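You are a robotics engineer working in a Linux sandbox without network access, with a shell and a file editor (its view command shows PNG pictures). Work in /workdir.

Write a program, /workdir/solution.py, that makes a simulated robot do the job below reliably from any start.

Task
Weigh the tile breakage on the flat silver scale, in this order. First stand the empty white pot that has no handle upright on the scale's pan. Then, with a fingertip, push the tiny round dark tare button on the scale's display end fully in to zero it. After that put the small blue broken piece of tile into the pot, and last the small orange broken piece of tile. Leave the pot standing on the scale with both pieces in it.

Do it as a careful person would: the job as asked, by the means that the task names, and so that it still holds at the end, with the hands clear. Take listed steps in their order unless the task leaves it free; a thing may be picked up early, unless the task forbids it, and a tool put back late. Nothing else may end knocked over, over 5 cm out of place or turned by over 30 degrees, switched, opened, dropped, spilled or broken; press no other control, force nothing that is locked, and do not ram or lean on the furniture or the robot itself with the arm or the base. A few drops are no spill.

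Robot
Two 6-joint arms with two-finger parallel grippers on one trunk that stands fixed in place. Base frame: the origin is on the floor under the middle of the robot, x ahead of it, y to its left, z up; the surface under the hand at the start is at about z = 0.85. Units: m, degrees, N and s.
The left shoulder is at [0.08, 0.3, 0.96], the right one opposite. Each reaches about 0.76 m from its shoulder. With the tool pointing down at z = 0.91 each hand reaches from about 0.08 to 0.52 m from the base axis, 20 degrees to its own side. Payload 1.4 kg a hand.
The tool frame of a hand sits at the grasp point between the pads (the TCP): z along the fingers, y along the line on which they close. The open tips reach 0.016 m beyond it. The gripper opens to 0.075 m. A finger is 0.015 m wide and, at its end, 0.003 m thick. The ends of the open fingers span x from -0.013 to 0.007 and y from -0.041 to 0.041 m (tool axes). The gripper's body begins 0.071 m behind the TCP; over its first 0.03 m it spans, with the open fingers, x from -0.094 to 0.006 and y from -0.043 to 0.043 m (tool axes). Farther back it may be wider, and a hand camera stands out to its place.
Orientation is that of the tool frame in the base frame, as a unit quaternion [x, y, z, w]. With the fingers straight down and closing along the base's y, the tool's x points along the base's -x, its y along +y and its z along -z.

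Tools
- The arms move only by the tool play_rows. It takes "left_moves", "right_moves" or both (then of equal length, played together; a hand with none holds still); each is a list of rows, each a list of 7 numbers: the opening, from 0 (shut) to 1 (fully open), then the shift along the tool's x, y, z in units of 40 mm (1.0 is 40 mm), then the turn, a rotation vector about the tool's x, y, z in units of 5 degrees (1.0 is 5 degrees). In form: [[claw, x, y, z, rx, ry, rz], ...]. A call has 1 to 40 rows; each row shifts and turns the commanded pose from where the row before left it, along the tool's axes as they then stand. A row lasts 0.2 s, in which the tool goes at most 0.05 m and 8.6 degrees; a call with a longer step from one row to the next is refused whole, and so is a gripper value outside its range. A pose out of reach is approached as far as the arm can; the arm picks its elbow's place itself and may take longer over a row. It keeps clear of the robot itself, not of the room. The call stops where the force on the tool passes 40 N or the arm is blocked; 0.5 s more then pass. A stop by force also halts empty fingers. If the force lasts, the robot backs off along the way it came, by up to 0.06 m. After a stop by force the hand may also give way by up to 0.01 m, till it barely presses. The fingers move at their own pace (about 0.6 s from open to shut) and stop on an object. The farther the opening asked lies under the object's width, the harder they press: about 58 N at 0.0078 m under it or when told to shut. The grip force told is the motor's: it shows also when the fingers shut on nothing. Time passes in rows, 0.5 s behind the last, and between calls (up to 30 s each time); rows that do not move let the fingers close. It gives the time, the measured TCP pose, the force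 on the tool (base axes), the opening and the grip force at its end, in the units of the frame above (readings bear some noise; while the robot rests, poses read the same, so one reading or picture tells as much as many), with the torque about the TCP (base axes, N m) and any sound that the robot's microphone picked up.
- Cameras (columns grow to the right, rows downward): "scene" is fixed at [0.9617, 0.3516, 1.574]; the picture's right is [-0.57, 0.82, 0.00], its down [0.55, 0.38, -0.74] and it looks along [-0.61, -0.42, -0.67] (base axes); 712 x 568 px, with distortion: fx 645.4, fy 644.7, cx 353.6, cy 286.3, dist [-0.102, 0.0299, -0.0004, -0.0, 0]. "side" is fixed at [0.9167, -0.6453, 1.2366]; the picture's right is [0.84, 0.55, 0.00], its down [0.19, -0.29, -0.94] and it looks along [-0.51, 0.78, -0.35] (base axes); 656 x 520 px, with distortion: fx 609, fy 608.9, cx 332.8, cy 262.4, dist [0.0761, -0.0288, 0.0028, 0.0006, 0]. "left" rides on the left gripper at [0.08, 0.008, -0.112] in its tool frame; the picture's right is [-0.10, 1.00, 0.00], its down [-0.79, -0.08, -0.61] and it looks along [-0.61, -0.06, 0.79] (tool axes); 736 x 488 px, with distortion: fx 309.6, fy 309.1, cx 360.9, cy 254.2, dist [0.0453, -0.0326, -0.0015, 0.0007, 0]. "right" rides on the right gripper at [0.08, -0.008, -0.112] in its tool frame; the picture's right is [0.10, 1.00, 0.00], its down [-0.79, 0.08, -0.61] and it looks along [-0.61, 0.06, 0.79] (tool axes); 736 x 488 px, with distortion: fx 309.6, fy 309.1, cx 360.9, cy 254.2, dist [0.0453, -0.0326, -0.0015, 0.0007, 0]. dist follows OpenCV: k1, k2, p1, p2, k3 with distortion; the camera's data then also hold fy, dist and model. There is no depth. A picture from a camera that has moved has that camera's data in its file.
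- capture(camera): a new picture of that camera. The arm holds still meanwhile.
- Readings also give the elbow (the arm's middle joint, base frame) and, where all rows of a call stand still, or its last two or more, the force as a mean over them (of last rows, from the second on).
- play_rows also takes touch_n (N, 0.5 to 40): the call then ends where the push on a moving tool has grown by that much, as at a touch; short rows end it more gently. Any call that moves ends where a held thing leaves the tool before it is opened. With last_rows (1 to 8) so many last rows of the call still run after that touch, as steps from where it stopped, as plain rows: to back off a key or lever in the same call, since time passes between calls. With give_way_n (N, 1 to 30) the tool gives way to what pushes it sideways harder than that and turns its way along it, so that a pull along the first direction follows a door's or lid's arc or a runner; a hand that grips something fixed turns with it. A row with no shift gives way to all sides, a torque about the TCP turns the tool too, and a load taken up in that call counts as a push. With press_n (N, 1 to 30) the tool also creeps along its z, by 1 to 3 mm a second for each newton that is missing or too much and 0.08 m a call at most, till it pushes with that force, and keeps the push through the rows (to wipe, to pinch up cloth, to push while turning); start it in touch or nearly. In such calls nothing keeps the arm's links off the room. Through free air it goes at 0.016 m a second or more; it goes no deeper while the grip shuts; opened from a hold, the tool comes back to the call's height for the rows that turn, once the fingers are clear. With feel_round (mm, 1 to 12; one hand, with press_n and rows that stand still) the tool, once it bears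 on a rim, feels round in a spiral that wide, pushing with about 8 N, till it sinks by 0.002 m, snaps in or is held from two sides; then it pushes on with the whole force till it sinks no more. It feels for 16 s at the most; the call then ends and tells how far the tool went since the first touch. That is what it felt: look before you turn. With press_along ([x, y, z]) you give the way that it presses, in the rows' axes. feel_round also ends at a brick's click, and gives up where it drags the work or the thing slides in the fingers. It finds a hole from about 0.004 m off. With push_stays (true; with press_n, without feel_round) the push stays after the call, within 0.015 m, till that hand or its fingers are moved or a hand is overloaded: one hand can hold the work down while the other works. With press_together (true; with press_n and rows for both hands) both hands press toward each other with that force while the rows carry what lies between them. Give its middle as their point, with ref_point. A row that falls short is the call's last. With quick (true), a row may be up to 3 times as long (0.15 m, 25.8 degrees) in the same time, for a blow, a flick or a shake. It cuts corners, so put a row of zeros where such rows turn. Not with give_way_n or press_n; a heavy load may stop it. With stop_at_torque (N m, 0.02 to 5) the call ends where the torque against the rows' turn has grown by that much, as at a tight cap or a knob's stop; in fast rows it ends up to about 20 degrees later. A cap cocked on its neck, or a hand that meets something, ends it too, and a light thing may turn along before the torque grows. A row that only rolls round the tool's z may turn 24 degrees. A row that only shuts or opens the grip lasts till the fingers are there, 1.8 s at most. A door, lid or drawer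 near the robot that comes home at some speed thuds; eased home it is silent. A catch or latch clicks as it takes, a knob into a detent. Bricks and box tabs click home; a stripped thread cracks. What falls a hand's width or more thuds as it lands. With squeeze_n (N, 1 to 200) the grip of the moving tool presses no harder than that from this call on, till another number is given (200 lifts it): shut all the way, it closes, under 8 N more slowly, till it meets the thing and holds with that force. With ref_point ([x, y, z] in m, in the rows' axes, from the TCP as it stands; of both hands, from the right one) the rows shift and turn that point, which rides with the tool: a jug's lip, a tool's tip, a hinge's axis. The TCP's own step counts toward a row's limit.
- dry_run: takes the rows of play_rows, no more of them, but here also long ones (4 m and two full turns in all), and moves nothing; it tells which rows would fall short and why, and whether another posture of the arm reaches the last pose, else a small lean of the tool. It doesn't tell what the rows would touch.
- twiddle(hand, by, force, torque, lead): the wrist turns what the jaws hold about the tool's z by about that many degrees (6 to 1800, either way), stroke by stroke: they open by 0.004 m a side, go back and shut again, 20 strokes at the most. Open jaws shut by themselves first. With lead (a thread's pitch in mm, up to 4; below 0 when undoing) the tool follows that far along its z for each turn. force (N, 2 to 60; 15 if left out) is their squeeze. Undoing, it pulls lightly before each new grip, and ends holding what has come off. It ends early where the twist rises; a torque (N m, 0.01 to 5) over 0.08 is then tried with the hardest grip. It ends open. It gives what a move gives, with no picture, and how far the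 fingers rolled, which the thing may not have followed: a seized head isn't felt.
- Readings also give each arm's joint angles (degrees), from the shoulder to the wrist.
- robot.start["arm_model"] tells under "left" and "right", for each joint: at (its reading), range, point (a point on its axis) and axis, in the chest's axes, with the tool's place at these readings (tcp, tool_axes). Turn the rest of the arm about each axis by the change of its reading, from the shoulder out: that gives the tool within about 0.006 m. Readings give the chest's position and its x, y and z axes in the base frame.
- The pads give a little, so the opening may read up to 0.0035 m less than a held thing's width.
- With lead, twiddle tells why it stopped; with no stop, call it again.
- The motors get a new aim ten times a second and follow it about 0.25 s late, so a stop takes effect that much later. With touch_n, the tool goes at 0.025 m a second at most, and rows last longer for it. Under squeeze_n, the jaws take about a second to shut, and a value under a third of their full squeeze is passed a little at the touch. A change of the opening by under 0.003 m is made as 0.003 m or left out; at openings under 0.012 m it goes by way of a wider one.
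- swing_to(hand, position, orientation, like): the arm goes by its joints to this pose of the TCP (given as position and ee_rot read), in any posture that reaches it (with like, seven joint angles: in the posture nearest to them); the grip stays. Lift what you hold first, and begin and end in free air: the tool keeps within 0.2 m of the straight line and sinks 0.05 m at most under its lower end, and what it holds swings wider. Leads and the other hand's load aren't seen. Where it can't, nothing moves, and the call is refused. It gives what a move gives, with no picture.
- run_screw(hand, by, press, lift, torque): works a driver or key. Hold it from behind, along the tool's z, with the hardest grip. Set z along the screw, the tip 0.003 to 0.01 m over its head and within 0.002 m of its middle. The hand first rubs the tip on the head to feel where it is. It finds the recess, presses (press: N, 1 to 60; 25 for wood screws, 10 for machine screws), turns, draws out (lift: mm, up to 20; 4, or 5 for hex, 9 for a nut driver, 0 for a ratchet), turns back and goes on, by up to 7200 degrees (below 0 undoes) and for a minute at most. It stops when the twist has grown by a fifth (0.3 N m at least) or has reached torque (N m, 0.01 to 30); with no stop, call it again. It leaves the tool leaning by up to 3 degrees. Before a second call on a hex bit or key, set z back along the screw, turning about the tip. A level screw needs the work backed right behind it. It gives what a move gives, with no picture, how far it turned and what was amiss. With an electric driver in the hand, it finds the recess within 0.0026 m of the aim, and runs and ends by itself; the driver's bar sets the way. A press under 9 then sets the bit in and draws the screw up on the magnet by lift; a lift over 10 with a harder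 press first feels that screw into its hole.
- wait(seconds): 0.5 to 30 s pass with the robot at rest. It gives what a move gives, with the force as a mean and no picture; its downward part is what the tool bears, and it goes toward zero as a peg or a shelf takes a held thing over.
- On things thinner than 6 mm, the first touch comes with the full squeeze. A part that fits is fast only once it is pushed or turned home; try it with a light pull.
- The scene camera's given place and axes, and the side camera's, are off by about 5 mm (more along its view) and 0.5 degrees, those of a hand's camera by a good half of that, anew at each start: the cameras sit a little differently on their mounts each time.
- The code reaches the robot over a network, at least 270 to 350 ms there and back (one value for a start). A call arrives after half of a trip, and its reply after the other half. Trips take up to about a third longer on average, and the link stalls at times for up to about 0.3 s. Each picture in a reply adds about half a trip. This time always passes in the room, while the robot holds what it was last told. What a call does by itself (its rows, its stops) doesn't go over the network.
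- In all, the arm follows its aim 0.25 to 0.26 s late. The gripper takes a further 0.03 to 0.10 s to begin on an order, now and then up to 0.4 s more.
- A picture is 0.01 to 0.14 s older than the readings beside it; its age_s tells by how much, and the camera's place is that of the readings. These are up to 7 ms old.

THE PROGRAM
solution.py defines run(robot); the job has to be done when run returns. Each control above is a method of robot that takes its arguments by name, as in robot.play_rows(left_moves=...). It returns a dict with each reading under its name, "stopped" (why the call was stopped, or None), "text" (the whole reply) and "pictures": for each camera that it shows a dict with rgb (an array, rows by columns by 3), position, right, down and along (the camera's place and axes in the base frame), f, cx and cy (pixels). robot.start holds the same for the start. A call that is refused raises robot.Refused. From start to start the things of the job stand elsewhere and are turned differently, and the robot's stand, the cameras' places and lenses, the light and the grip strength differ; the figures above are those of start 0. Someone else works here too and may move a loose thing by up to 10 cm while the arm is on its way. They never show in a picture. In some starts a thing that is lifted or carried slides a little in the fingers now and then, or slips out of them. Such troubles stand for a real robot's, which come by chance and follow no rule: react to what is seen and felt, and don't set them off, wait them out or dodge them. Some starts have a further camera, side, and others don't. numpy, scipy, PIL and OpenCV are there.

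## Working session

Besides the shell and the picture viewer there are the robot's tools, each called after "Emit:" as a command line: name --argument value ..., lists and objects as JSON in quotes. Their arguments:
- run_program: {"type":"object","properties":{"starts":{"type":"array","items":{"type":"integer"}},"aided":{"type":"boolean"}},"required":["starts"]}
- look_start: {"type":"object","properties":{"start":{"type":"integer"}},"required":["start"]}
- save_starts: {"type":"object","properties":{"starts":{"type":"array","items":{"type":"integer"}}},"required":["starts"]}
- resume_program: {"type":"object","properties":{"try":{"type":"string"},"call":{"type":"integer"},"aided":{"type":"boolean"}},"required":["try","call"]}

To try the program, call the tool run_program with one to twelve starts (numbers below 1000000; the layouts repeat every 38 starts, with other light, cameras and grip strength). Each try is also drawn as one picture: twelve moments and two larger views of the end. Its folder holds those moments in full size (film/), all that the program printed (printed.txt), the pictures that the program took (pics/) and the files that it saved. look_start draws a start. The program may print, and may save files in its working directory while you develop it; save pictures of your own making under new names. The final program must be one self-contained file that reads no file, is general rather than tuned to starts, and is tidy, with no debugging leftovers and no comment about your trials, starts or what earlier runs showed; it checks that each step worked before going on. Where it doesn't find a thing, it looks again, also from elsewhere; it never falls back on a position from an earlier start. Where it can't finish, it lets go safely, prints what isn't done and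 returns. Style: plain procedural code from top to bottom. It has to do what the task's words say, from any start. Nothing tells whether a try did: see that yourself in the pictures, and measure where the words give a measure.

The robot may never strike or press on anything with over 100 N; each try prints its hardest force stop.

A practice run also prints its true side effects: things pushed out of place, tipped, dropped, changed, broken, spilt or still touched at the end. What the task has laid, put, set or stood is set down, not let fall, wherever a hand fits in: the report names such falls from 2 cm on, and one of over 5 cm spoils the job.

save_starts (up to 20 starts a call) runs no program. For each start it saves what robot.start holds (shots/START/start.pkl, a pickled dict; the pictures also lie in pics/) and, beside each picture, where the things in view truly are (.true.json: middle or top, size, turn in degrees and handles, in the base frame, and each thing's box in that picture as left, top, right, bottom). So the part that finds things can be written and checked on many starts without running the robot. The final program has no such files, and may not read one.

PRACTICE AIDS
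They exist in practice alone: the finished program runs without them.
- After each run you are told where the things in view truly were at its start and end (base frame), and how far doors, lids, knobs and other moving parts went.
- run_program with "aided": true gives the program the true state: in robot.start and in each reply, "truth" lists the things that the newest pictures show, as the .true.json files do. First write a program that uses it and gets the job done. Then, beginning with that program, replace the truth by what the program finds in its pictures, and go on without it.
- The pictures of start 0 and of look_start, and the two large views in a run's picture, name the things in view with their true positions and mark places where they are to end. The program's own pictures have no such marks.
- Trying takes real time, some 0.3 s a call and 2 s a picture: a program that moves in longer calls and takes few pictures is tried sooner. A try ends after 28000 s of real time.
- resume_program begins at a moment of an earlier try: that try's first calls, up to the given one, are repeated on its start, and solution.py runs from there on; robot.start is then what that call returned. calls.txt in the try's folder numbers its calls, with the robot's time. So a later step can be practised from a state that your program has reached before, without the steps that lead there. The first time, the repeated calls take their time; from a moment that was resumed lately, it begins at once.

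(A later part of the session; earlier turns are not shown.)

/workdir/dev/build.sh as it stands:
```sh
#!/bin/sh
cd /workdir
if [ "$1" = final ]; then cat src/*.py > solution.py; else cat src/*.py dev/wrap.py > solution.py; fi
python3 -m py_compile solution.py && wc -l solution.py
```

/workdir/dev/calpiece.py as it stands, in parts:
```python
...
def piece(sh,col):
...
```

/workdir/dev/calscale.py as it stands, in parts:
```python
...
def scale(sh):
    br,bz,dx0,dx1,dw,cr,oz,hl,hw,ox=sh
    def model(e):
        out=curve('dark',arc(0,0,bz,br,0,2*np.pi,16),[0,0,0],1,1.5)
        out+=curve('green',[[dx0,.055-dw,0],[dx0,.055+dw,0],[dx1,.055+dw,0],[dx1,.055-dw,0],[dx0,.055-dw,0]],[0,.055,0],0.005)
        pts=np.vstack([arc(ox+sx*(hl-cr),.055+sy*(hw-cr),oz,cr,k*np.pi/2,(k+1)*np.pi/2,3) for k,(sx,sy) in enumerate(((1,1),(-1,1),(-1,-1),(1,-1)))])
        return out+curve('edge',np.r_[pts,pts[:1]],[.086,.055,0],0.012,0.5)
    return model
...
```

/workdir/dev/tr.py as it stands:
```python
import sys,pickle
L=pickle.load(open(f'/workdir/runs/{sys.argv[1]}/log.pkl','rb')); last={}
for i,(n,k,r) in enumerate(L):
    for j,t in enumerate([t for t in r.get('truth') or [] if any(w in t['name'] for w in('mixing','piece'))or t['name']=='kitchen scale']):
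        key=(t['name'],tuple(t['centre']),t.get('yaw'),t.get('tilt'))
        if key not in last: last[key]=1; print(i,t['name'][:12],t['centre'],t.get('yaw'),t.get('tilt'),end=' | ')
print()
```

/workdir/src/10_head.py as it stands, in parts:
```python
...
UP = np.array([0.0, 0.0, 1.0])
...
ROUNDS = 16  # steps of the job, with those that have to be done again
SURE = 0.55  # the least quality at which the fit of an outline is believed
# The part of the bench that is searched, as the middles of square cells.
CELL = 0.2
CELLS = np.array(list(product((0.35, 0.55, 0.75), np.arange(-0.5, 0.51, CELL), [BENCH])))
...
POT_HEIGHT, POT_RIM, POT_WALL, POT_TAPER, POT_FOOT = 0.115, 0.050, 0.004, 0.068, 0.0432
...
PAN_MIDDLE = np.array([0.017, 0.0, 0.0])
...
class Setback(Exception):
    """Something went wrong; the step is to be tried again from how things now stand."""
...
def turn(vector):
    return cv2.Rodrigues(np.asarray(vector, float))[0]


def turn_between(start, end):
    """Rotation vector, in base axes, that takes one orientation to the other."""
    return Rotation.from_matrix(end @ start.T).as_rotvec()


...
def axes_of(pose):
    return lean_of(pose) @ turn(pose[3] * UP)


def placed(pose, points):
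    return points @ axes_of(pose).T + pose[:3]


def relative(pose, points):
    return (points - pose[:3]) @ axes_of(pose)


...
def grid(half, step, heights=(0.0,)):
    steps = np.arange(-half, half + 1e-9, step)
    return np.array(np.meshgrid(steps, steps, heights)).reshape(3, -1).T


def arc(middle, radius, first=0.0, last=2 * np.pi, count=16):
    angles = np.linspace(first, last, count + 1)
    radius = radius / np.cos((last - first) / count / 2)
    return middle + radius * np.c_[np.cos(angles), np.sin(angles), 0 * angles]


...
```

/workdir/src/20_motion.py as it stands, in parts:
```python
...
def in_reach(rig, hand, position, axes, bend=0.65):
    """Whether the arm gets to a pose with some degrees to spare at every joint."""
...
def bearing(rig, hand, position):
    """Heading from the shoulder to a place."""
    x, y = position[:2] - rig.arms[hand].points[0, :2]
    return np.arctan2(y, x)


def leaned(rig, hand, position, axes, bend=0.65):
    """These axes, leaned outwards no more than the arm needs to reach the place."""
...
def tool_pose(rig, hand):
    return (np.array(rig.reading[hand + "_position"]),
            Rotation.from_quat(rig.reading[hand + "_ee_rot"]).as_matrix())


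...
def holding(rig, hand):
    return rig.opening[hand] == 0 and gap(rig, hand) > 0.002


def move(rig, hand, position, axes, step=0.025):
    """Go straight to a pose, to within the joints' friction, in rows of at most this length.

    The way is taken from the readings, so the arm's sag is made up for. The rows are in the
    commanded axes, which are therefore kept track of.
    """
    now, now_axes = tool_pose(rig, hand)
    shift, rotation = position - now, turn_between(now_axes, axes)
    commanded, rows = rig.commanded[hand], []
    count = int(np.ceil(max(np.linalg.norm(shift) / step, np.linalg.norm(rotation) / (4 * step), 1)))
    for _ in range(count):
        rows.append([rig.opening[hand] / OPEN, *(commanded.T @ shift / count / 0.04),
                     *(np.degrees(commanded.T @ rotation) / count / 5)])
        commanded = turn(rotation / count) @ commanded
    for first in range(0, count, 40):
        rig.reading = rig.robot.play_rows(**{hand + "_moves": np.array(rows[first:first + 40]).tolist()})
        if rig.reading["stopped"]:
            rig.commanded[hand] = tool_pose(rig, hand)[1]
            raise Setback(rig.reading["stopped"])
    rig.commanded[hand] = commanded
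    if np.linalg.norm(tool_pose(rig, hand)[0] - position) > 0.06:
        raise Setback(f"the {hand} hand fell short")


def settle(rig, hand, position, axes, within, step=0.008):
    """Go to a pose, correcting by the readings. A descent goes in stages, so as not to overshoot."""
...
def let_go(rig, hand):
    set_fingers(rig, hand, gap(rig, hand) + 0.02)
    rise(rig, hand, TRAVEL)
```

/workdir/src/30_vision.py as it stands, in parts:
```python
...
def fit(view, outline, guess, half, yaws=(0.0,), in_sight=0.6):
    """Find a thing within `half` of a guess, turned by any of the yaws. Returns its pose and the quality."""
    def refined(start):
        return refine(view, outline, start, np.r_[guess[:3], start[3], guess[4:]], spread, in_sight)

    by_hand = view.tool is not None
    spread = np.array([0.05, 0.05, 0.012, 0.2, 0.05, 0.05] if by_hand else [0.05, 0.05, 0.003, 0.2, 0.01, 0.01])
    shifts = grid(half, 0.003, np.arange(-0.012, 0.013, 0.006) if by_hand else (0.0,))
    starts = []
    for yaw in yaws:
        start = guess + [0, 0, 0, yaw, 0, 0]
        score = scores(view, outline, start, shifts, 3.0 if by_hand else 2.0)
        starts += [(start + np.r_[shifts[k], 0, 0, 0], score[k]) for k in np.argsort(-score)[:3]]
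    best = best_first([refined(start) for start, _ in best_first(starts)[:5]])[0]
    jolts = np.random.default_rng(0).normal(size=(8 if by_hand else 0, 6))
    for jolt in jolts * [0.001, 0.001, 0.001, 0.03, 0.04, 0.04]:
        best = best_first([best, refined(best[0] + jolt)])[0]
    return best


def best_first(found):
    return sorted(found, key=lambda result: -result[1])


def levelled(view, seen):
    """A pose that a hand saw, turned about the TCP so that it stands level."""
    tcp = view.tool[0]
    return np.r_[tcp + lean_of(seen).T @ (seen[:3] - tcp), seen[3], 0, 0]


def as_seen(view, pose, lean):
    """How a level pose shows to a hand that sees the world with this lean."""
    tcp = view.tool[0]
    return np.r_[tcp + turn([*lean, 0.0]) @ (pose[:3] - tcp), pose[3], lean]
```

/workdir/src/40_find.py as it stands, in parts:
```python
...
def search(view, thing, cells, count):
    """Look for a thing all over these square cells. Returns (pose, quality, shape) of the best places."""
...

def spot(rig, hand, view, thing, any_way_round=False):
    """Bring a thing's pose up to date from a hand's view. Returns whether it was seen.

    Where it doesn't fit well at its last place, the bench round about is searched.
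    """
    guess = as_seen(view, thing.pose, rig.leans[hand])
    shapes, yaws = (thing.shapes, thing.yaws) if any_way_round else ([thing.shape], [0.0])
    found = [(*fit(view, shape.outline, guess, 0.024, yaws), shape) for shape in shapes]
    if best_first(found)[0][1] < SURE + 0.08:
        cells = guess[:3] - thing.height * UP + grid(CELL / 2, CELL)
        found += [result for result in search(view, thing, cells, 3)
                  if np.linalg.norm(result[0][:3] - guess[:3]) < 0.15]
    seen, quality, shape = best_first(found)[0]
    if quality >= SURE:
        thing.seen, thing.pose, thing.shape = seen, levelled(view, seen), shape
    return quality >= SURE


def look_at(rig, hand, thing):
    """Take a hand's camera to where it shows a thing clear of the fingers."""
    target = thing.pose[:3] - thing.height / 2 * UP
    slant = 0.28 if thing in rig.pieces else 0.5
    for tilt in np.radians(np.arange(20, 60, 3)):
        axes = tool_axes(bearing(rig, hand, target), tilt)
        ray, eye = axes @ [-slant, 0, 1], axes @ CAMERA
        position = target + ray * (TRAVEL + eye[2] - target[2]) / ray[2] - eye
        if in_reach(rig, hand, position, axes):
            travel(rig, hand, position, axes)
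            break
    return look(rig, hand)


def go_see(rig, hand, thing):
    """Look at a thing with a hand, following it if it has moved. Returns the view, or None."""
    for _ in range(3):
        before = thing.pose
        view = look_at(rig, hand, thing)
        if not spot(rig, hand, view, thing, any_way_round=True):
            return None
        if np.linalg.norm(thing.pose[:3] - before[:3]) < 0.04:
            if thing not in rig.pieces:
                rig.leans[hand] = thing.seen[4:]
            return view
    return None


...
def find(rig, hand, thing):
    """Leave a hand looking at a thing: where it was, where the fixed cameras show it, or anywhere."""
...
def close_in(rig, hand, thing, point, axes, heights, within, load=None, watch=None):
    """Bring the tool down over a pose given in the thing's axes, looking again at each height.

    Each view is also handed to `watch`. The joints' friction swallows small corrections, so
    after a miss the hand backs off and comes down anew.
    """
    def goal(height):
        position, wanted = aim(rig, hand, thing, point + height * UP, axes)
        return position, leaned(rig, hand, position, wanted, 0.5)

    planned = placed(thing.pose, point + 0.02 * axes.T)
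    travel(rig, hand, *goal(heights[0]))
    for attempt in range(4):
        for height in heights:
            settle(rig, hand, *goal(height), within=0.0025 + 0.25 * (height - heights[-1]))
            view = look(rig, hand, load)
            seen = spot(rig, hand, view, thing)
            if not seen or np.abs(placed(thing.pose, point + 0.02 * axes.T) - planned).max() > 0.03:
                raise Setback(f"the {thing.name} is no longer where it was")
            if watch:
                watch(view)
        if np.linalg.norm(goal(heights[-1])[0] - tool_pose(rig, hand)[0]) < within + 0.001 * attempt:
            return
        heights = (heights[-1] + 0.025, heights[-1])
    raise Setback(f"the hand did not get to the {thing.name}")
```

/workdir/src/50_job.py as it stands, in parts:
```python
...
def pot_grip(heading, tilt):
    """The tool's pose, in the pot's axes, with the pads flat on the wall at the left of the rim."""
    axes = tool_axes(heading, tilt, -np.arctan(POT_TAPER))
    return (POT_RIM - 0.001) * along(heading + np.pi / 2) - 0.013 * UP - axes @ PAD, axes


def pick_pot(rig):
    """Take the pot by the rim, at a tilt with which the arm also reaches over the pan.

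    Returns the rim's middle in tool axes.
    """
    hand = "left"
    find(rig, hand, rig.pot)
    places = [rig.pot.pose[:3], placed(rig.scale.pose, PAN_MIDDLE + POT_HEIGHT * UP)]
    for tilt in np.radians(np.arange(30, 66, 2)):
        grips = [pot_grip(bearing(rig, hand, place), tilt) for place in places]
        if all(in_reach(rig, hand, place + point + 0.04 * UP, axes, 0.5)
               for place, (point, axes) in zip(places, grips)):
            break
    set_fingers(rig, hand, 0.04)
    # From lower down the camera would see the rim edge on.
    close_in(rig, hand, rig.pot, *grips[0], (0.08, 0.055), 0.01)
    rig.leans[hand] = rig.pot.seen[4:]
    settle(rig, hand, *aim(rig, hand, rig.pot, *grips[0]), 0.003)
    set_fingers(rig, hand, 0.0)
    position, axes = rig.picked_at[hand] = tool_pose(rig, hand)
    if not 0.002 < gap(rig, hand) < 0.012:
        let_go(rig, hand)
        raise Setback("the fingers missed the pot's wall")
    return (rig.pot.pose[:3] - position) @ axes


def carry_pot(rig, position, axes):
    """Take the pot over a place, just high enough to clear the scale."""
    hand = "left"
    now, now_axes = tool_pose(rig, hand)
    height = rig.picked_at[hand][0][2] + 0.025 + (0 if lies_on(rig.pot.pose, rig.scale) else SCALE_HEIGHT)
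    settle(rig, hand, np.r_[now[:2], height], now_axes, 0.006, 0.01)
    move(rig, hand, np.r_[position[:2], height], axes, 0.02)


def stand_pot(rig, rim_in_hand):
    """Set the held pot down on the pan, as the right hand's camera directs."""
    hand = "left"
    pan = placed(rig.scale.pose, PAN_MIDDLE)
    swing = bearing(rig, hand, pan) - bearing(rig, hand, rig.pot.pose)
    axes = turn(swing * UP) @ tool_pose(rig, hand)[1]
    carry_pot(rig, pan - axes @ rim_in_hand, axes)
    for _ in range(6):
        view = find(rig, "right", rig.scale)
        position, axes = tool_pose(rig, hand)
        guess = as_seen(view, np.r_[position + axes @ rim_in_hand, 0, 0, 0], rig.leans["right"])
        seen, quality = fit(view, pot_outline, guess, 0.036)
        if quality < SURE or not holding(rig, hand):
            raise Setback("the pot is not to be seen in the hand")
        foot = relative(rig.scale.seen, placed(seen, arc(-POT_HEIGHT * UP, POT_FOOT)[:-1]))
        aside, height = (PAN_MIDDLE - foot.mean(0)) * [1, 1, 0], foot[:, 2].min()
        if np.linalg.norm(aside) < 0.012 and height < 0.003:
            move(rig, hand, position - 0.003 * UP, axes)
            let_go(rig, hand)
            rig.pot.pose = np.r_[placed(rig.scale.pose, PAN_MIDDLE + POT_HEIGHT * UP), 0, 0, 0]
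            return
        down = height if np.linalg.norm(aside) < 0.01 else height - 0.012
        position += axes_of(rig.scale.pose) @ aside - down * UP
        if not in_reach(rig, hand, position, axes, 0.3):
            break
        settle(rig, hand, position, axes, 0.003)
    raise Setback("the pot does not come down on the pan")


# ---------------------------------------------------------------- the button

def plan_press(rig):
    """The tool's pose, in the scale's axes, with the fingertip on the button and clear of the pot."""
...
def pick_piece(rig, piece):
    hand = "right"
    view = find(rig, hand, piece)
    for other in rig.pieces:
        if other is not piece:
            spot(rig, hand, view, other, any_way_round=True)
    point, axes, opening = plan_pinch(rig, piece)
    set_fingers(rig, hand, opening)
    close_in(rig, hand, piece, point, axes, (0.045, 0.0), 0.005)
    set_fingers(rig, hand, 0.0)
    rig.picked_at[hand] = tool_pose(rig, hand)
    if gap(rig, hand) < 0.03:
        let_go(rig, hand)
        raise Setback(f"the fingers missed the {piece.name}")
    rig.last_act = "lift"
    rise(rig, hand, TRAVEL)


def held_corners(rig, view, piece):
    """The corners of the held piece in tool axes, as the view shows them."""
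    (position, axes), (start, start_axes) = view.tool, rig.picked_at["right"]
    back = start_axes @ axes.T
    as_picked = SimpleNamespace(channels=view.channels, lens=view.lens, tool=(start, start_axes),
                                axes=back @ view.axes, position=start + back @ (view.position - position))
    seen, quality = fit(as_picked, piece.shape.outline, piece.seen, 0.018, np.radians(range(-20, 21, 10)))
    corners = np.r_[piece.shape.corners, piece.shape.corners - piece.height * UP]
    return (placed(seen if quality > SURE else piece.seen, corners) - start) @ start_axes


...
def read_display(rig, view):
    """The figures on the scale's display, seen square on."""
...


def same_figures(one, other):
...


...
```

View /workdir/dev/m1.png

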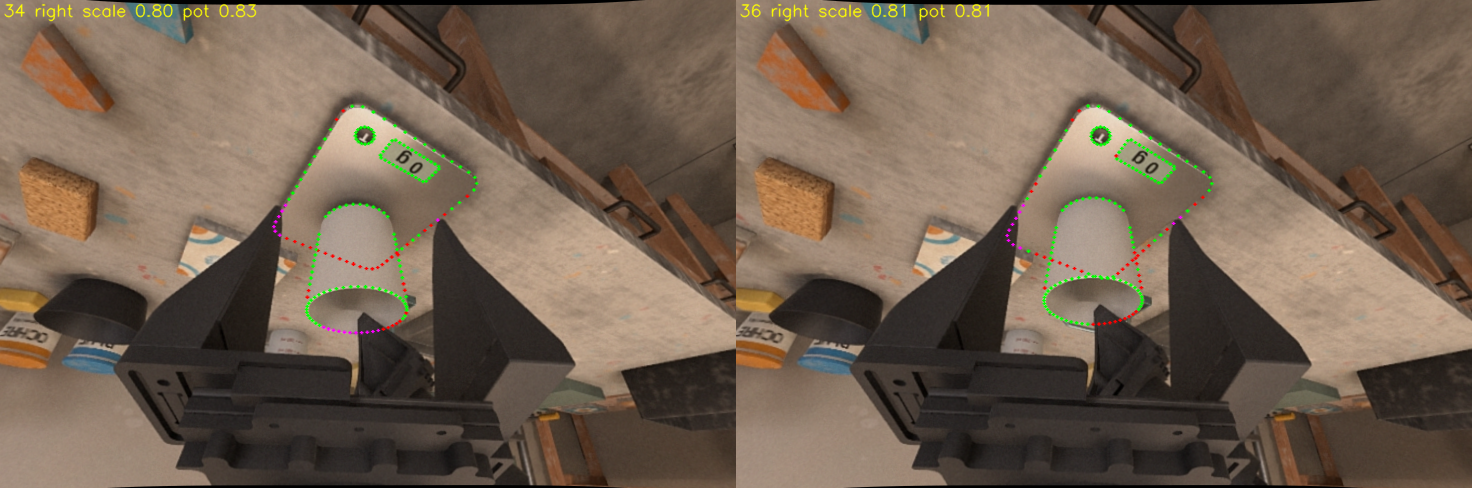

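```bash
cd /workdir; cat > dev/sub.py <<'E'
def sub(f,a,b):
    f='/workdir/src/'+f
    s=open(f).read(); assert s.count(a)==1,(f,a,s.count(a)); open(f,'w').write(s.replace(a,b))
E
python3 - <<'E'
import sys; sys.path.insert(0,'/workdir/dev')
from sub import sub
f='20_motion.py'
sub(f,'''    commanded axes, which are therefore kept track of.
''','''    commanded axes, which are therefore kept track of; since a row that falls short takes the
    command back with it, that track is also drawn towards the readings.
''')
sub(f,'''    rig.commanded[hand] = commanded
    if np.linalg.norm(tool_pose(rig, hand)[0] - position) > 0.06:
''','''    now, now_axes = tool_pose(rig, hand)
    rig.commanded[hand] = turn(turn_between(commanded, now_axes) / 5) @ commanded
    if np.linalg.norm(now - position) > 0.06:
''')
f='30_vision.py'
sub(f,'''    by_hand = view.tool is not None
''','''    def merit(result):
        return result[1] - 4 * np.sum((result[0][4:] - guess[4:]) ** 2)

    by_hand = view.tool is not None
''')
sub(f,'''    shifts = grid(half, 0.003, np.arange(-0.012, 0.013, 0.006) if by_hand else (0.0,))
''','''    high = max(half - 0.012, 0.012) if by_hand else 0.0
    shifts = grid(half, 0.003, np.arange(-high, high + 0.001, 0.006))
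''')
sub(f,'''    best = best_first([refined(start) for start, _ in best_first(starts)[:5]])[0]
''','''    best = max((refined(start) for start, _ in best_first(starts)[:5]), key=merit)
''')
sub(f,'''        best = best_first([best, refined(best[0] + jolt)])[0]
''','''        best = max(best, refined(best[0] + jolt), key=merit)
''')
f='40_find.py'
sub(f,'''    slant = 0.28 if thing in rig.pieces else 0.5
    for tilt in np.radians(np.arange(20, 60, 3)):
''','''    slant, least_tilt = (0.28, 20) if thing in rig.pieces else (0.36, 26)
    for tilt in np.radians(np.arange(least_tilt, 60, 3)):
''')
f='50_job.py'
sub(f,'''    for tilt in np.radians(np.arange(30, 66, 2)):
        grips = [pot_grip(bearing(rig, hand, place), tilt) for place in places]
        if all(in_reach(rig, hand, place + point + 0.04 * UP, axes, 0.5)
               for place, (point, axes) in zip(places, grips)):
''','''    lean = turn([*rig.leans[hand], 0.0])
    for tilt in np.radians(np.arange(30, 63, 2)):
        grips = [pot_grip(bearing(rig, hand, place) + np.radians(20), tilt) for place in places]
        if all(in_reach(rig, hand, place + point + 0.03 * UP, lean @ axes, 0.8)
               for place, (point, axes) in zip(places, grips)):
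''')
sub(f,'''    move(rig, hand, np.r_[position[:2], height], axes, 0.02)
''','''    position = np.r_[position[:2], height]
    move(rig, hand, position, leaned(rig, hand, position, axes), 0.02)
''')
a=open('/workdir/src/50_job.py').read()
i=a.index('def stand_pot'); j=a.index('# ---------------------------------------------------------------- the button')
sub(f,a[i:j],'''def stand_pot(rig, rim_in_hand):
    """Lower the held pot, as the right hand's camera directs, till the display shows that the pan bears it."""
    hand, figures = "left", []
    pan = placed(rig.scale.pose, PAN_MIDDLE)
    swing = bearing(rig, hand, pan) - bearing(rig, hand, rig.pot.pose)
    upright = turn(swing * UP) @ rig.picked_at[hand][1]
    carry_pot(rig, pan - upright @ rim_in_hand, upright)
    for _ in range(8):
        view = find(rig, "right", rig.scale)
        figures.append(read_display(rig, view))
        position, axes = tool_pose(rig, hand)
        guess = as_seen(view, np.r_[position + axes @ rim_in_hand, 0, 0, 0], rig.leans["right"])
        seen, quality = fit(view, pot_outline, guess, 0.048)
        if quality < SURE or not holding(rig, hand):
            raise Setback("the pot is not to be seen in the hand")
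        foot = relative(rig.scale.seen, placed(seen, arc(-POT_HEIGHT * UP, POT_FOOT)[:-1]))
        aside, height = (PAN_MIDDLE - foot.mean(0)) * [1, 1, 0], foot[:, 2].min()
        borne = height < 0.012 and not same_figures(figures[-1], figures[0])
        if np.linalg.norm(aside) > (0.015 if borne else 0.011):
            down = height - 0.012
        elif not borne:
            down = max(height + 0.002, 0.005)
        else:
            let_go(rig, hand)
            rig.pot.pose = np.r_[placed(rig.scale.pose, PAN_MIDDLE + POT_HEIGHT * UP), 0, 0, 0]
            return
        position += axes_of(rig.scale.pose) @ aside - down * UP
        settle(rig, hand, position, leaned(rig, hand, position, upright), 0.003)
    raise Setback("the pot does not come down on the pan")


''')
E
dev/build.sh
```

```text
1055 solution.py
```

Emit:
run_program --starts '[34,31]' --aided true

```text
start 34: the program ran to its end; ended at 210 s after 111 calls; force stops 0; side effects: none; picture: runs/012_start34/film.png
truly, at the start (base frame, m): mixing pot middle [0.509, 0.261, 0.908], turned 8.0 degrees; kitchen scale pan top [0.558, 0.0, 0.868], turned -90.0 degrees; kitchen scale tare button middle [0.454, -0.055, 0.869], slid to -0.0 (shut 0.0, open 0.002); broken tile piece middle [0.512, -0.168, 0.859], turned -76.0 degrees; broken tile piece middle [0.526, -0.31, 0.859], turned -93.0 degrees; kitchen scale middle [0.54, 0.0, 0.859], turned -90.0 degrees; sanding block middle [0.75, -0.32, 0.865], turned -5.0 degrees; sample drawer middle [0.638, -0.49, 0.698], slid to 0.0 (shut 0.0, open 0.36); sponge middle [0.74, -0.45, 0.866]; paint brush middle [0.57, -0.65, 0.858], turned -85.0 degrees; cloth drawer middle [0.638, -0.02, 0.698], slid to 0.0 (shut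 0.0, open 0.36); flower tile middle [0.77, -0.1, 0.859], turned -92.0 degrees; tool drawer middle [0.638, 0.525, 0.698], slid to 0.0 (shut 0.0, open 0.36)
truly, at the end (base frame, m): mixing pot middle [0.563, 0.004, 0.926], turned -19.0 degrees; kitchen scale pan top [0.558, 0.0, 0.868], turned -90.0 degrees; kitchen scale tare button middle [0.454, -0.055, 0.869], slid to -0.0 (shut 0.0, open 0.002); broken tile piece middle [0.564, 0.015, 0.881], turned 33.0 degrees; broken tile piece middle [0.569, 0.007, 0.899], turned 3.0 degrees; paint brush middle [0.57, -0.65, 0.858], turned -85.0 degrees
truly, parts that move: kitchen scale tare button slides from 0 (shut) to 2 (open) mm: -0 at the start, -0 to 2 on the way, -0 at the end; sample drawer slides from 0 (shut) to 360 (open) mm: 0 at the start, 0 to 0 on the way, 0 at the end; cloth drawer slides from 0 (shut) to 360 (open) mm: 0 at the start, 0 to 0 on the way, 0 at the end; tool drawer slides from 0 (shut) to 360 (open) mm: 0 at the start, 0 to 0 on the way, 0 at the end

start 31: the program ran to its end; ended at 251 s after 132 calls; force stops 0; side effects: none; picture: runs/012_start31/film.png
truly, at the start (base frame, m): mixing pot middle [0.59, 0.167, 0.908], turned -103.0 degrees; kitchen scale pan top [0.608, -0.1, 0.868], turned -90.0 degrees; kitchen scale tare button middle [0.504, -0.155, 0.869], slid to -0.0 (shut 0.0, open 0.002); broken tile piece middle [0.552, -0.265, 0.859], turned -151.0 degrees; broken tile piece middle [0.613, -0.372, 0.859], turned -76.0 degrees; kitchen scale middle [0.59, -0.1, 0.859], turned -90.0 degrees; tool drawer middle [0.688, 0.425, 0.698], slid to 0.0 (shut 0.0, open 0.36); cloth drawer middle [0.688, -0.12, 0.698], slid to 0.0 (shut 0.0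, open 0.36); sanding block middle [0.8, -0.42, 0.865], turned -5.0 degrees; flower tile middle [0.82, -0.2, 0.859], turned -92.0 degrees; hand mould middle [0.84, 0.27, 0.867], turned -90.0 degrees
truly, at the end (base frame, m): mixing pot middle [0.613, -0.094, 0.926], turned -139.0 degrees; kitchen scale pan top [0.608, -0.1, 0.868], turned -90.0 degrees; kitchen scale tare button middle [0.504, -0.155, 0.869], slid to -0.0 (shut 0.0, open 0.002); broken tile piece middle [0.61, -0.089, 0.899], turned 15.0 degrees
truly, parts that move: kitchen scale tare button slides from 0 (shut) to 2 (open) mm: -0 at the start, -0 to 2 on the way, -0 at the end; tool drawer slides from 0 (shut) to 360 (open) mm: 0 at the start, 0 to 0 on the way, 0 at the end; cloth drawer slides from 0 (shut) to 360 (open) mm: 0 at the start, 0 to 0 on the way, 0 at the end; sample drawer slides from 0 (shut) to 360 (open) mm: 0 at the start, 0 to 0 on the way, 0 at the end
Setback: the orange piece is no longer where it was
```

```bash
cd /workdir; sed -n '9,200p' runs/012_start31/notes.txt | grep -v "F q" | cut -c1-110; python3 dev/tr.py 012_start31 | sed 's/mixing pot//g;s/broken tile//g' | cut -c1-2500
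```

```text
[10] fit spot scale q 0.84 moved [8.6, 6.9, -10.7] yaw 2.5 lean [-0.4, 0.7]
[11] fit spot scale q 0.84 moved [-0.7, -0.3, 0.5] yaw 0.1 lean [-0.4, 1.0]
[11] fit spot pot q 0.27 moved [-25.0, 10.4, 14.3] yaw -2.0 lean [2.6, 2.7]
[11] search pot [([0.611, -0.04], 0.4), ([0.515, -0.137], 0.27), ([0.594, 0.046], 0.2)]
[11] pot_is_on_pan False False
[13] fit spot pot q 0.92 moved [-3.4, 5.3, 4.5] yaw -4.0 lean [-3.0, -0.6]
[17] fit spot pot q 0.93 moved [1.6, 5.8, 2.1] yaw -2.2 lean [-2.2, -1.3]
[21] fit spot pot q 0.86 moved [0.3, -1.3, -1.4] yaw -0.4 lean [-1.9, -1.3]
[21] close_in pot tilt 59
[25] set_fingers left 0.0 0.0072
[29] fit spot scale q 0.79 moved [1.6, -0.2, -0.1] yaw -0.2 lean [-0.6, -0.3]
[29] fit stand_pot pot q 0.78 moved [-12.6, 9.1, -12.9] yaw -3.4 lean [-2.0, -1.2]
[34] fit spot scale q 0.79 moved [-0.1, -0.2, 0.3] yaw -0.1 lean [-0.8, -0.3]
[34] fit stand_pot pot q 0.80 moved [-14.2, 9.3, -12.2] yaw -3.4 lean [-1.5, -0.3]
[34] same_figures False 0.1369 std 0.2445 0.2276
[41] fit spot scale q 0.80 moved [0.2, 0.5, -0.9] yaw 0.0 lean [-0.5, -0.2]
[41] fit spot pot q 0.91 moved [1.8, 1.8, 2.4] yaw 0.8 lean [-0.8, 1.1]
[41] pot_is_on_pan True [-0.0007, 0.0012, 0.0024]
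[41] same_figures False 0.2147 std 0.2553 0.2245
[42] set_fingers right 0.0 0.0
[45] fit spot scale q 0.80 moved [0.9, -5.2, 4.3] yaw -0.5 lean [-1.0, 0.8]
[48] fit spot scale q 0.80 moved [-1.0, -1.3, -2.2] yaw -0.2 lean [-1.1, 0.6]
[51] fit spot scale q 0.76 moved [-1.3, -0.4, -1.7] yaw -0.0 lean [-1.0, 0.6]
[51] close_in scale tilt 38
[52] HEARD ['heard: click']
[57] fit spot scale q 0.79 moved [-3.4, 5.3, -3.9] yaw 0.9 lean [-0.1, 0.4]
[57] fit spot pot q 0.94 moved [2.4, 2.8, 0.5] yaw 0.2 lean [-0.7, 1.1]
[57] pot_is_on_pan True [0.001, 0.0014, 0.0006]
[57] same_figures True 0.9893 std 0.2265 0.2245
[59] fit spot blue q 0.69 moved [-2.6, 2.7, -5.5] yaw 3.7 lean [-0.2, 0.2]
[59] fit spot orange q 0.70 moved [10.7, 7.2, -5.4] yaw 1.1 lean [-1.1, 1.7]
[59] plan_pinch open 0.0638 tilt 20 roll 0 dir -90
[63] fit spot blue q 0.65 moved [2.1, -1.7, 2.9] yaw -0.4 lean [-0.7, 0.8]
[67] fit spot blue q 0.70 moved [0.6, -0.3, 0.0] yaw -0.0 lean [-0.8, 1.9]
[67] close_in blue piece tilt 20
[68] set_fingers right 0.0 0.0427
[71] fit held_corners blue q 0.74 moved [0.6, 1.1, -0.6] yaw 0.4 lean [0.0, 1.1]
[71] deepest_place [-0.016, -0.006, 0.006] lowest -0.0252
[74] fit spot pot q 0.83 moved [4.6, -8.3, 0.7] yaw -3.3 lean [-1.5, 0.6]
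[77] fit spot pot q 0.90 moved [0.1, -2.3, 0.0] yaw -1.3 lean [-1.5, 0.5]
[77] close_in pot tilt 48
[84] fit spot scale q 0.81 moved [0.3, 0.2, -0.6] yaw 0.2 lean [0.2, 1.1]
[84] fit spot pot q 0.92 moved [1.6, 5.2, 1.9] yaw 0.9 lean [-0.8, 1.0]
[84] pot_is_on_pan True [0.0019, 0.003, 0.002]
[84] same_figures False 0.2107 std 0.2549 0.2245
[86] fit spot orange q 0.71 moved [-8.4, -5.2, 3.0] yaw 0.3 lean [-1.7, 2.5]
[86] plan_pinch open 0.0638 tilt 44 roll 0 dir 100
[90] fit spot orange q 0.69 moved [-4.1, -8.3, -3.0] yaw 1.1 lean [0.8, 3.0]
[93] fit spot orange q 0.63 moved [-0.4, -2.5, -0.3] yaw -0.5 lean [-0.4, 2.5]
[93] search orange piece [([0.716, -0.477], 0.64), ([0.714, -0.482], 0.59), ([0.723, -0.369], 0.54)]
[93] close_in SETBACK the orange piece is no longer where it was
[98] fit spot scale q 0.79 moved [1.3, -0.9, -1.3] yaw -0.3 lean [-0.5, -0.8]
[98] fit spot pot q 0.92 moved [3.3, 4.1, 1.5] yaw 0.0 lean [-1.0, 1.0]
[98] pot_is_on_pan True [-0.0, 0.003, 0.0015]
[98] same_figures True 0.9885 std 0.2468 0.2549
[100] fit spot orange q 0.28 moved [30.5, -1.6, 5.1] yaw 235.4 lean [-0.4, -0.6]
[100] search orange piece [([0.791, -0.408], 0.42), ([0.941, -0.517], 0.41), ([0.789, -0.425], 0.4)]
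[103] search orange piece [([0.606, -0.375], 0.8), ([0.603, -0.368], 0.49), ([0.781, 0.006], 0.33)]
[103] search orange piece [([0.616, -0.371], 0.7), ([0.615, -0.366], 0.48), ([0.778, -0.398], 0.42)]
[105] fit spot orange q 0.69 moved [1.3, 10.7, -5.6] yaw 2.5 lean [-1.2, -1.1]
[105] plan_pinch open 0.0638 tilt 38 roll 0 dir 90
[109] fit spot orange q 0.72 moved [6.9, -13.5, 0.9] yaw 0.2 lean [-1.6, 1.9]
[112] fit spot orange q 0.67 moved [-1.0, -1.5, 2.3] yaw 0.5 lean [-0.1, 1.5]
[112] close_in orange piece tilt 38
[113] set_fingers right 0.0 0.043
[116] fit held_corners orange q 0.50 moved [1.6, 3.1, 1.9] yaw 2.3 lean [-3.5, 0.7]
[116] deepest_place [-0.006, 0.0, 0.0007] lowest -0.0232
[119] fit spot pot q 0.84 moved [3.4, -6.8, 1.0] yaw 0.8 lean [-1.9, 0.4]
[122] fit spot pot q 0.85 moved [0.4, -3.9, 0.3] yaw -0.0 lean [-1.7, 0.3]
[122] close_in pot tilt 49
[131] fit spot scale q 0.80 moved [-1.8, 0.0, 1.3] yaw 0.3 lean [0.0, 1.1]
[131] fit spot pot q 0.93 moved [1.6, 4.9, 1.6] yaw -2.2 lean [-0.8, 1.0]
[131] pot_is_on_pan True [0.002, 0.0032, 0.0016]
[131] same_figures False 0.2361 std 0.2377 0.2549
0  [0.59, 0.167, 0.908] -103.0 0 | 0   [0.552, -0.265, 0.859] -151.0 0 | 0   [0.613, -0.372, 0.859] -76.0 0 | 0 kitchen scal [0.59, -0.1, 0.859] -90.0 0 | 25  [0.579, 0.17, 0.908] -117.0 1 | 26  [0.57, 0.171, 0.926] -117.0 3 | 27  [0.578, 0.17, 0.947] -117.0 1 | 28  [0.605, -0.087, 0.963] -139.0 2 | 30  [0.61, -0.093, 0.936] -139.0 0 | 31  [0.613, -0.096, 0.926] -139.0 1 | 32  [0.612, -0.096, 0.927] -139.0 1 | 33  [0.611, -0.095, 0.926] -139.0 1 | 35  [0.613, -0.096, 0.926] -138.0 0 | 69   [0.546, -0.265, 0.882] -151.0 2 | 70   [0.557, -0.266, 1.039] -151.0 12 | 72   [0.599, -0.092, 1.054] -165.0 29 | 73   [0.603, -0.09, 1.044] -165.0 28 | 75   [0.607, -0.094, 1.013] -168.0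 27 | 76   [0.606, -0.095, 1.018] -168.0 28 | 78   [0.607, -0.095, 0.993] -168.0 28 | 79   [0.606, -0.096, 0.983] -168.0 28 | 80  [0.613, -0.094, 0.926] -139.0 0 | 80   [0.611, -0.094, 0.881] -167.0 0 | 113   [0.613, -0.371, 0.859] -75.0 0 | 114   [0.612, -0.372, 0.881] -75.0 2 | 115   [0.614, -0.376, 1.04] -77.0 21 | 117   [0.604, -0.094, 1.062] 15.0 12 | 118   [0.601, -0.086, 1.029] 16.0 9 | 120   [0.605, -0.089, 1.007] 17.0 10 | 121   [0.606, -0.092, 1.007] 17.0 10 | 123   [0.605, -0.093, 0.986] 17.0 10 | 124   [0.608, -0.096, 0.979] 16.0 11 | 125   [0.607, -0.096, 0.975] 17.0 10 | 126   [0.61, -0.094, 0.881] -167.0 0 | 126   [0.61, -0.089, 0.899] 15.0 0 | 
```

```bash
cd /workdir; python3 dev/ov.py 012_start31 90 93 100 116
```

```text
(no output)
```

View /workdir/dev/m1.png

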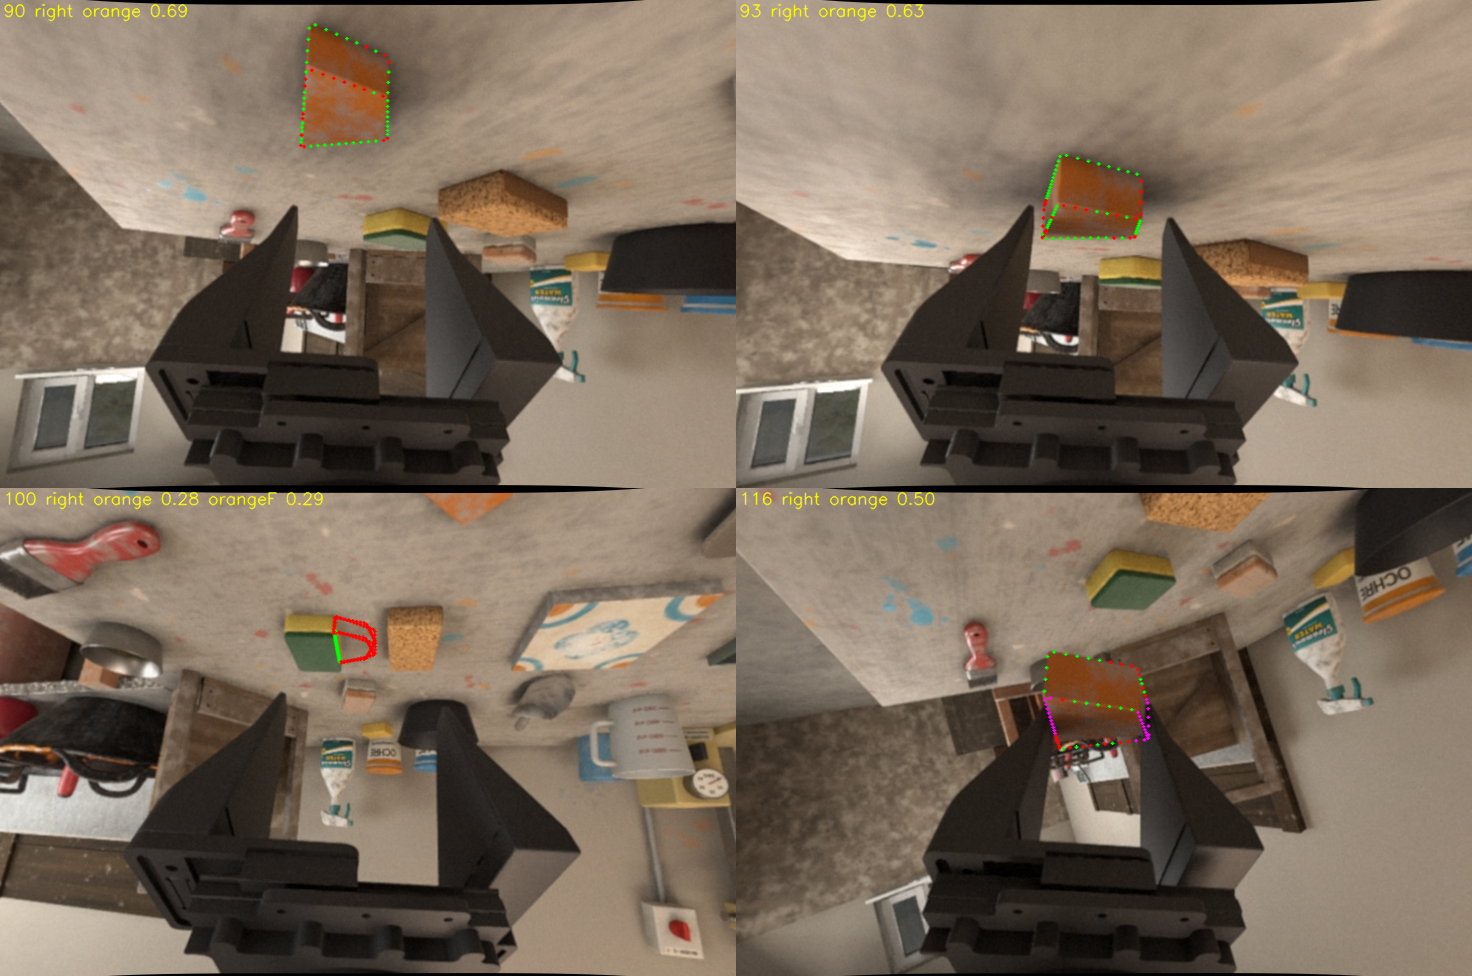

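```bash
cd /workdir; python3 - <<'E'
import sys; sys.path.insert(0,'/workdir/dev')
from sub import sub
f='10_head.py'
sub(f,'''SURE = 0.55  # the least quality at which the fit of an outline is believed
''','''SURE = 0.55  # the least quality at which the fit of an outline is believed
LIKELY = 0.47  # the same, right where the thing was a moment ago
''')
f='40_find.py'
a=open('/workdir/src/'+f).read()
i=a.index('def spot('); j=a.index('def look_at')
sub(f,a[i:j],'''def spot(rig, hand, view, thing):
    """Bring a thing's pose up to date from a hand's view from above. Returns whether it was seen.

    Where it doesn't fit well at its last place, the bench round about is searched.
    """
    guess = as_seen(view, thing.pose, rig.leans[hand])
    found = [(*fit(view, shape.outline, guess, 0.024, thing.yaws), shape) for shape in thing.shapes]
    quality = best_first(found)[0][1]
    if quality < SURE + 0.08:
        cells = guess[:3] - thing.height * UP + grid(CELL / 2, CELL)
        found += [result for result in search(view, thing, cells, 3)
                  if np.linalg.norm(result[0][:3] - guess[:3]) < 0.15 and result[1] > quality + 0.08]
    seen, quality, shape = best_first(found)[0]
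    if quality >= SURE:
        thing.seen, thing.pose, thing.shape = seen, levelled(view, seen), shape
    return quality >= SURE


def follow(rig, hand, view, thing):
    """Bring a thing's pose up to date from close by. Returns whether it is still there."""
    seen, quality = fit(view, thing.shape.outline, as_seen(view, thing.pose, rig.leans[hand]), 0.024)
    if quality >= LIKELY:
        thing.seen, thing.pose = seen, levelled(view, seen)
    return quality >= LIKELY


''')
sub(f,'spot(rig, hand, view, thing, any_way_round=True)','spot(rig, hand, view, thing)')
sub(f,'seen = spot(rig, hand, view, thing)','seen = follow(rig, hand, view, thing)')
f='50_job.py'
sub(f,'spot(rig, hand, view, other, any_way_round=True)','spot(rig, hand, view, other)')
sub(f,'seen if quality > SURE else piece.seen','seen if quality >= LIKELY else piece.seen')
E
dev/build.sh; cat > dev/brief.py <<'E'
"""brief.py NNN: one line a run"""
import sys,glob,pickle,re,numpy as np
for d in sorted(glob.glob(f'/workdir/runs/{sys.argv[1]}_start*'),key=lambda s:int(s.split('start')[1])):
    try: N=open(d+'/notes.txt').read().split('\n')
    except Exception: continue
    q={}
    for l in N:
        m=re.match(r'\[(\d+)\] fit (\w+) (\w+) q ([\d.]+)',l)
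        if m and (m[2]!='spot' or m[3]=='scale'): q.setdefault(m[2][:4]+'.'+m[3][:3],[]).append(float(m[4]))
    sf=[float(l.split()[3]) for l in N if 'same_figures' in l]
    print(d.split('/')[-1],' '.join(f'{k} {min(v):.2f}' for k,v in q.items()),'| same>=%.2f diff<=%.2f'%(min([s for s in sf if s>.7]+[1]),max([s for s in sf if s<=.7]+[0])),'| searches',sum('search' in l for l in N),*[l[:70] for l in N if 'STOPPED' in l or 'SETBACK' in l])
E
```

```text
1064 solution.py
```

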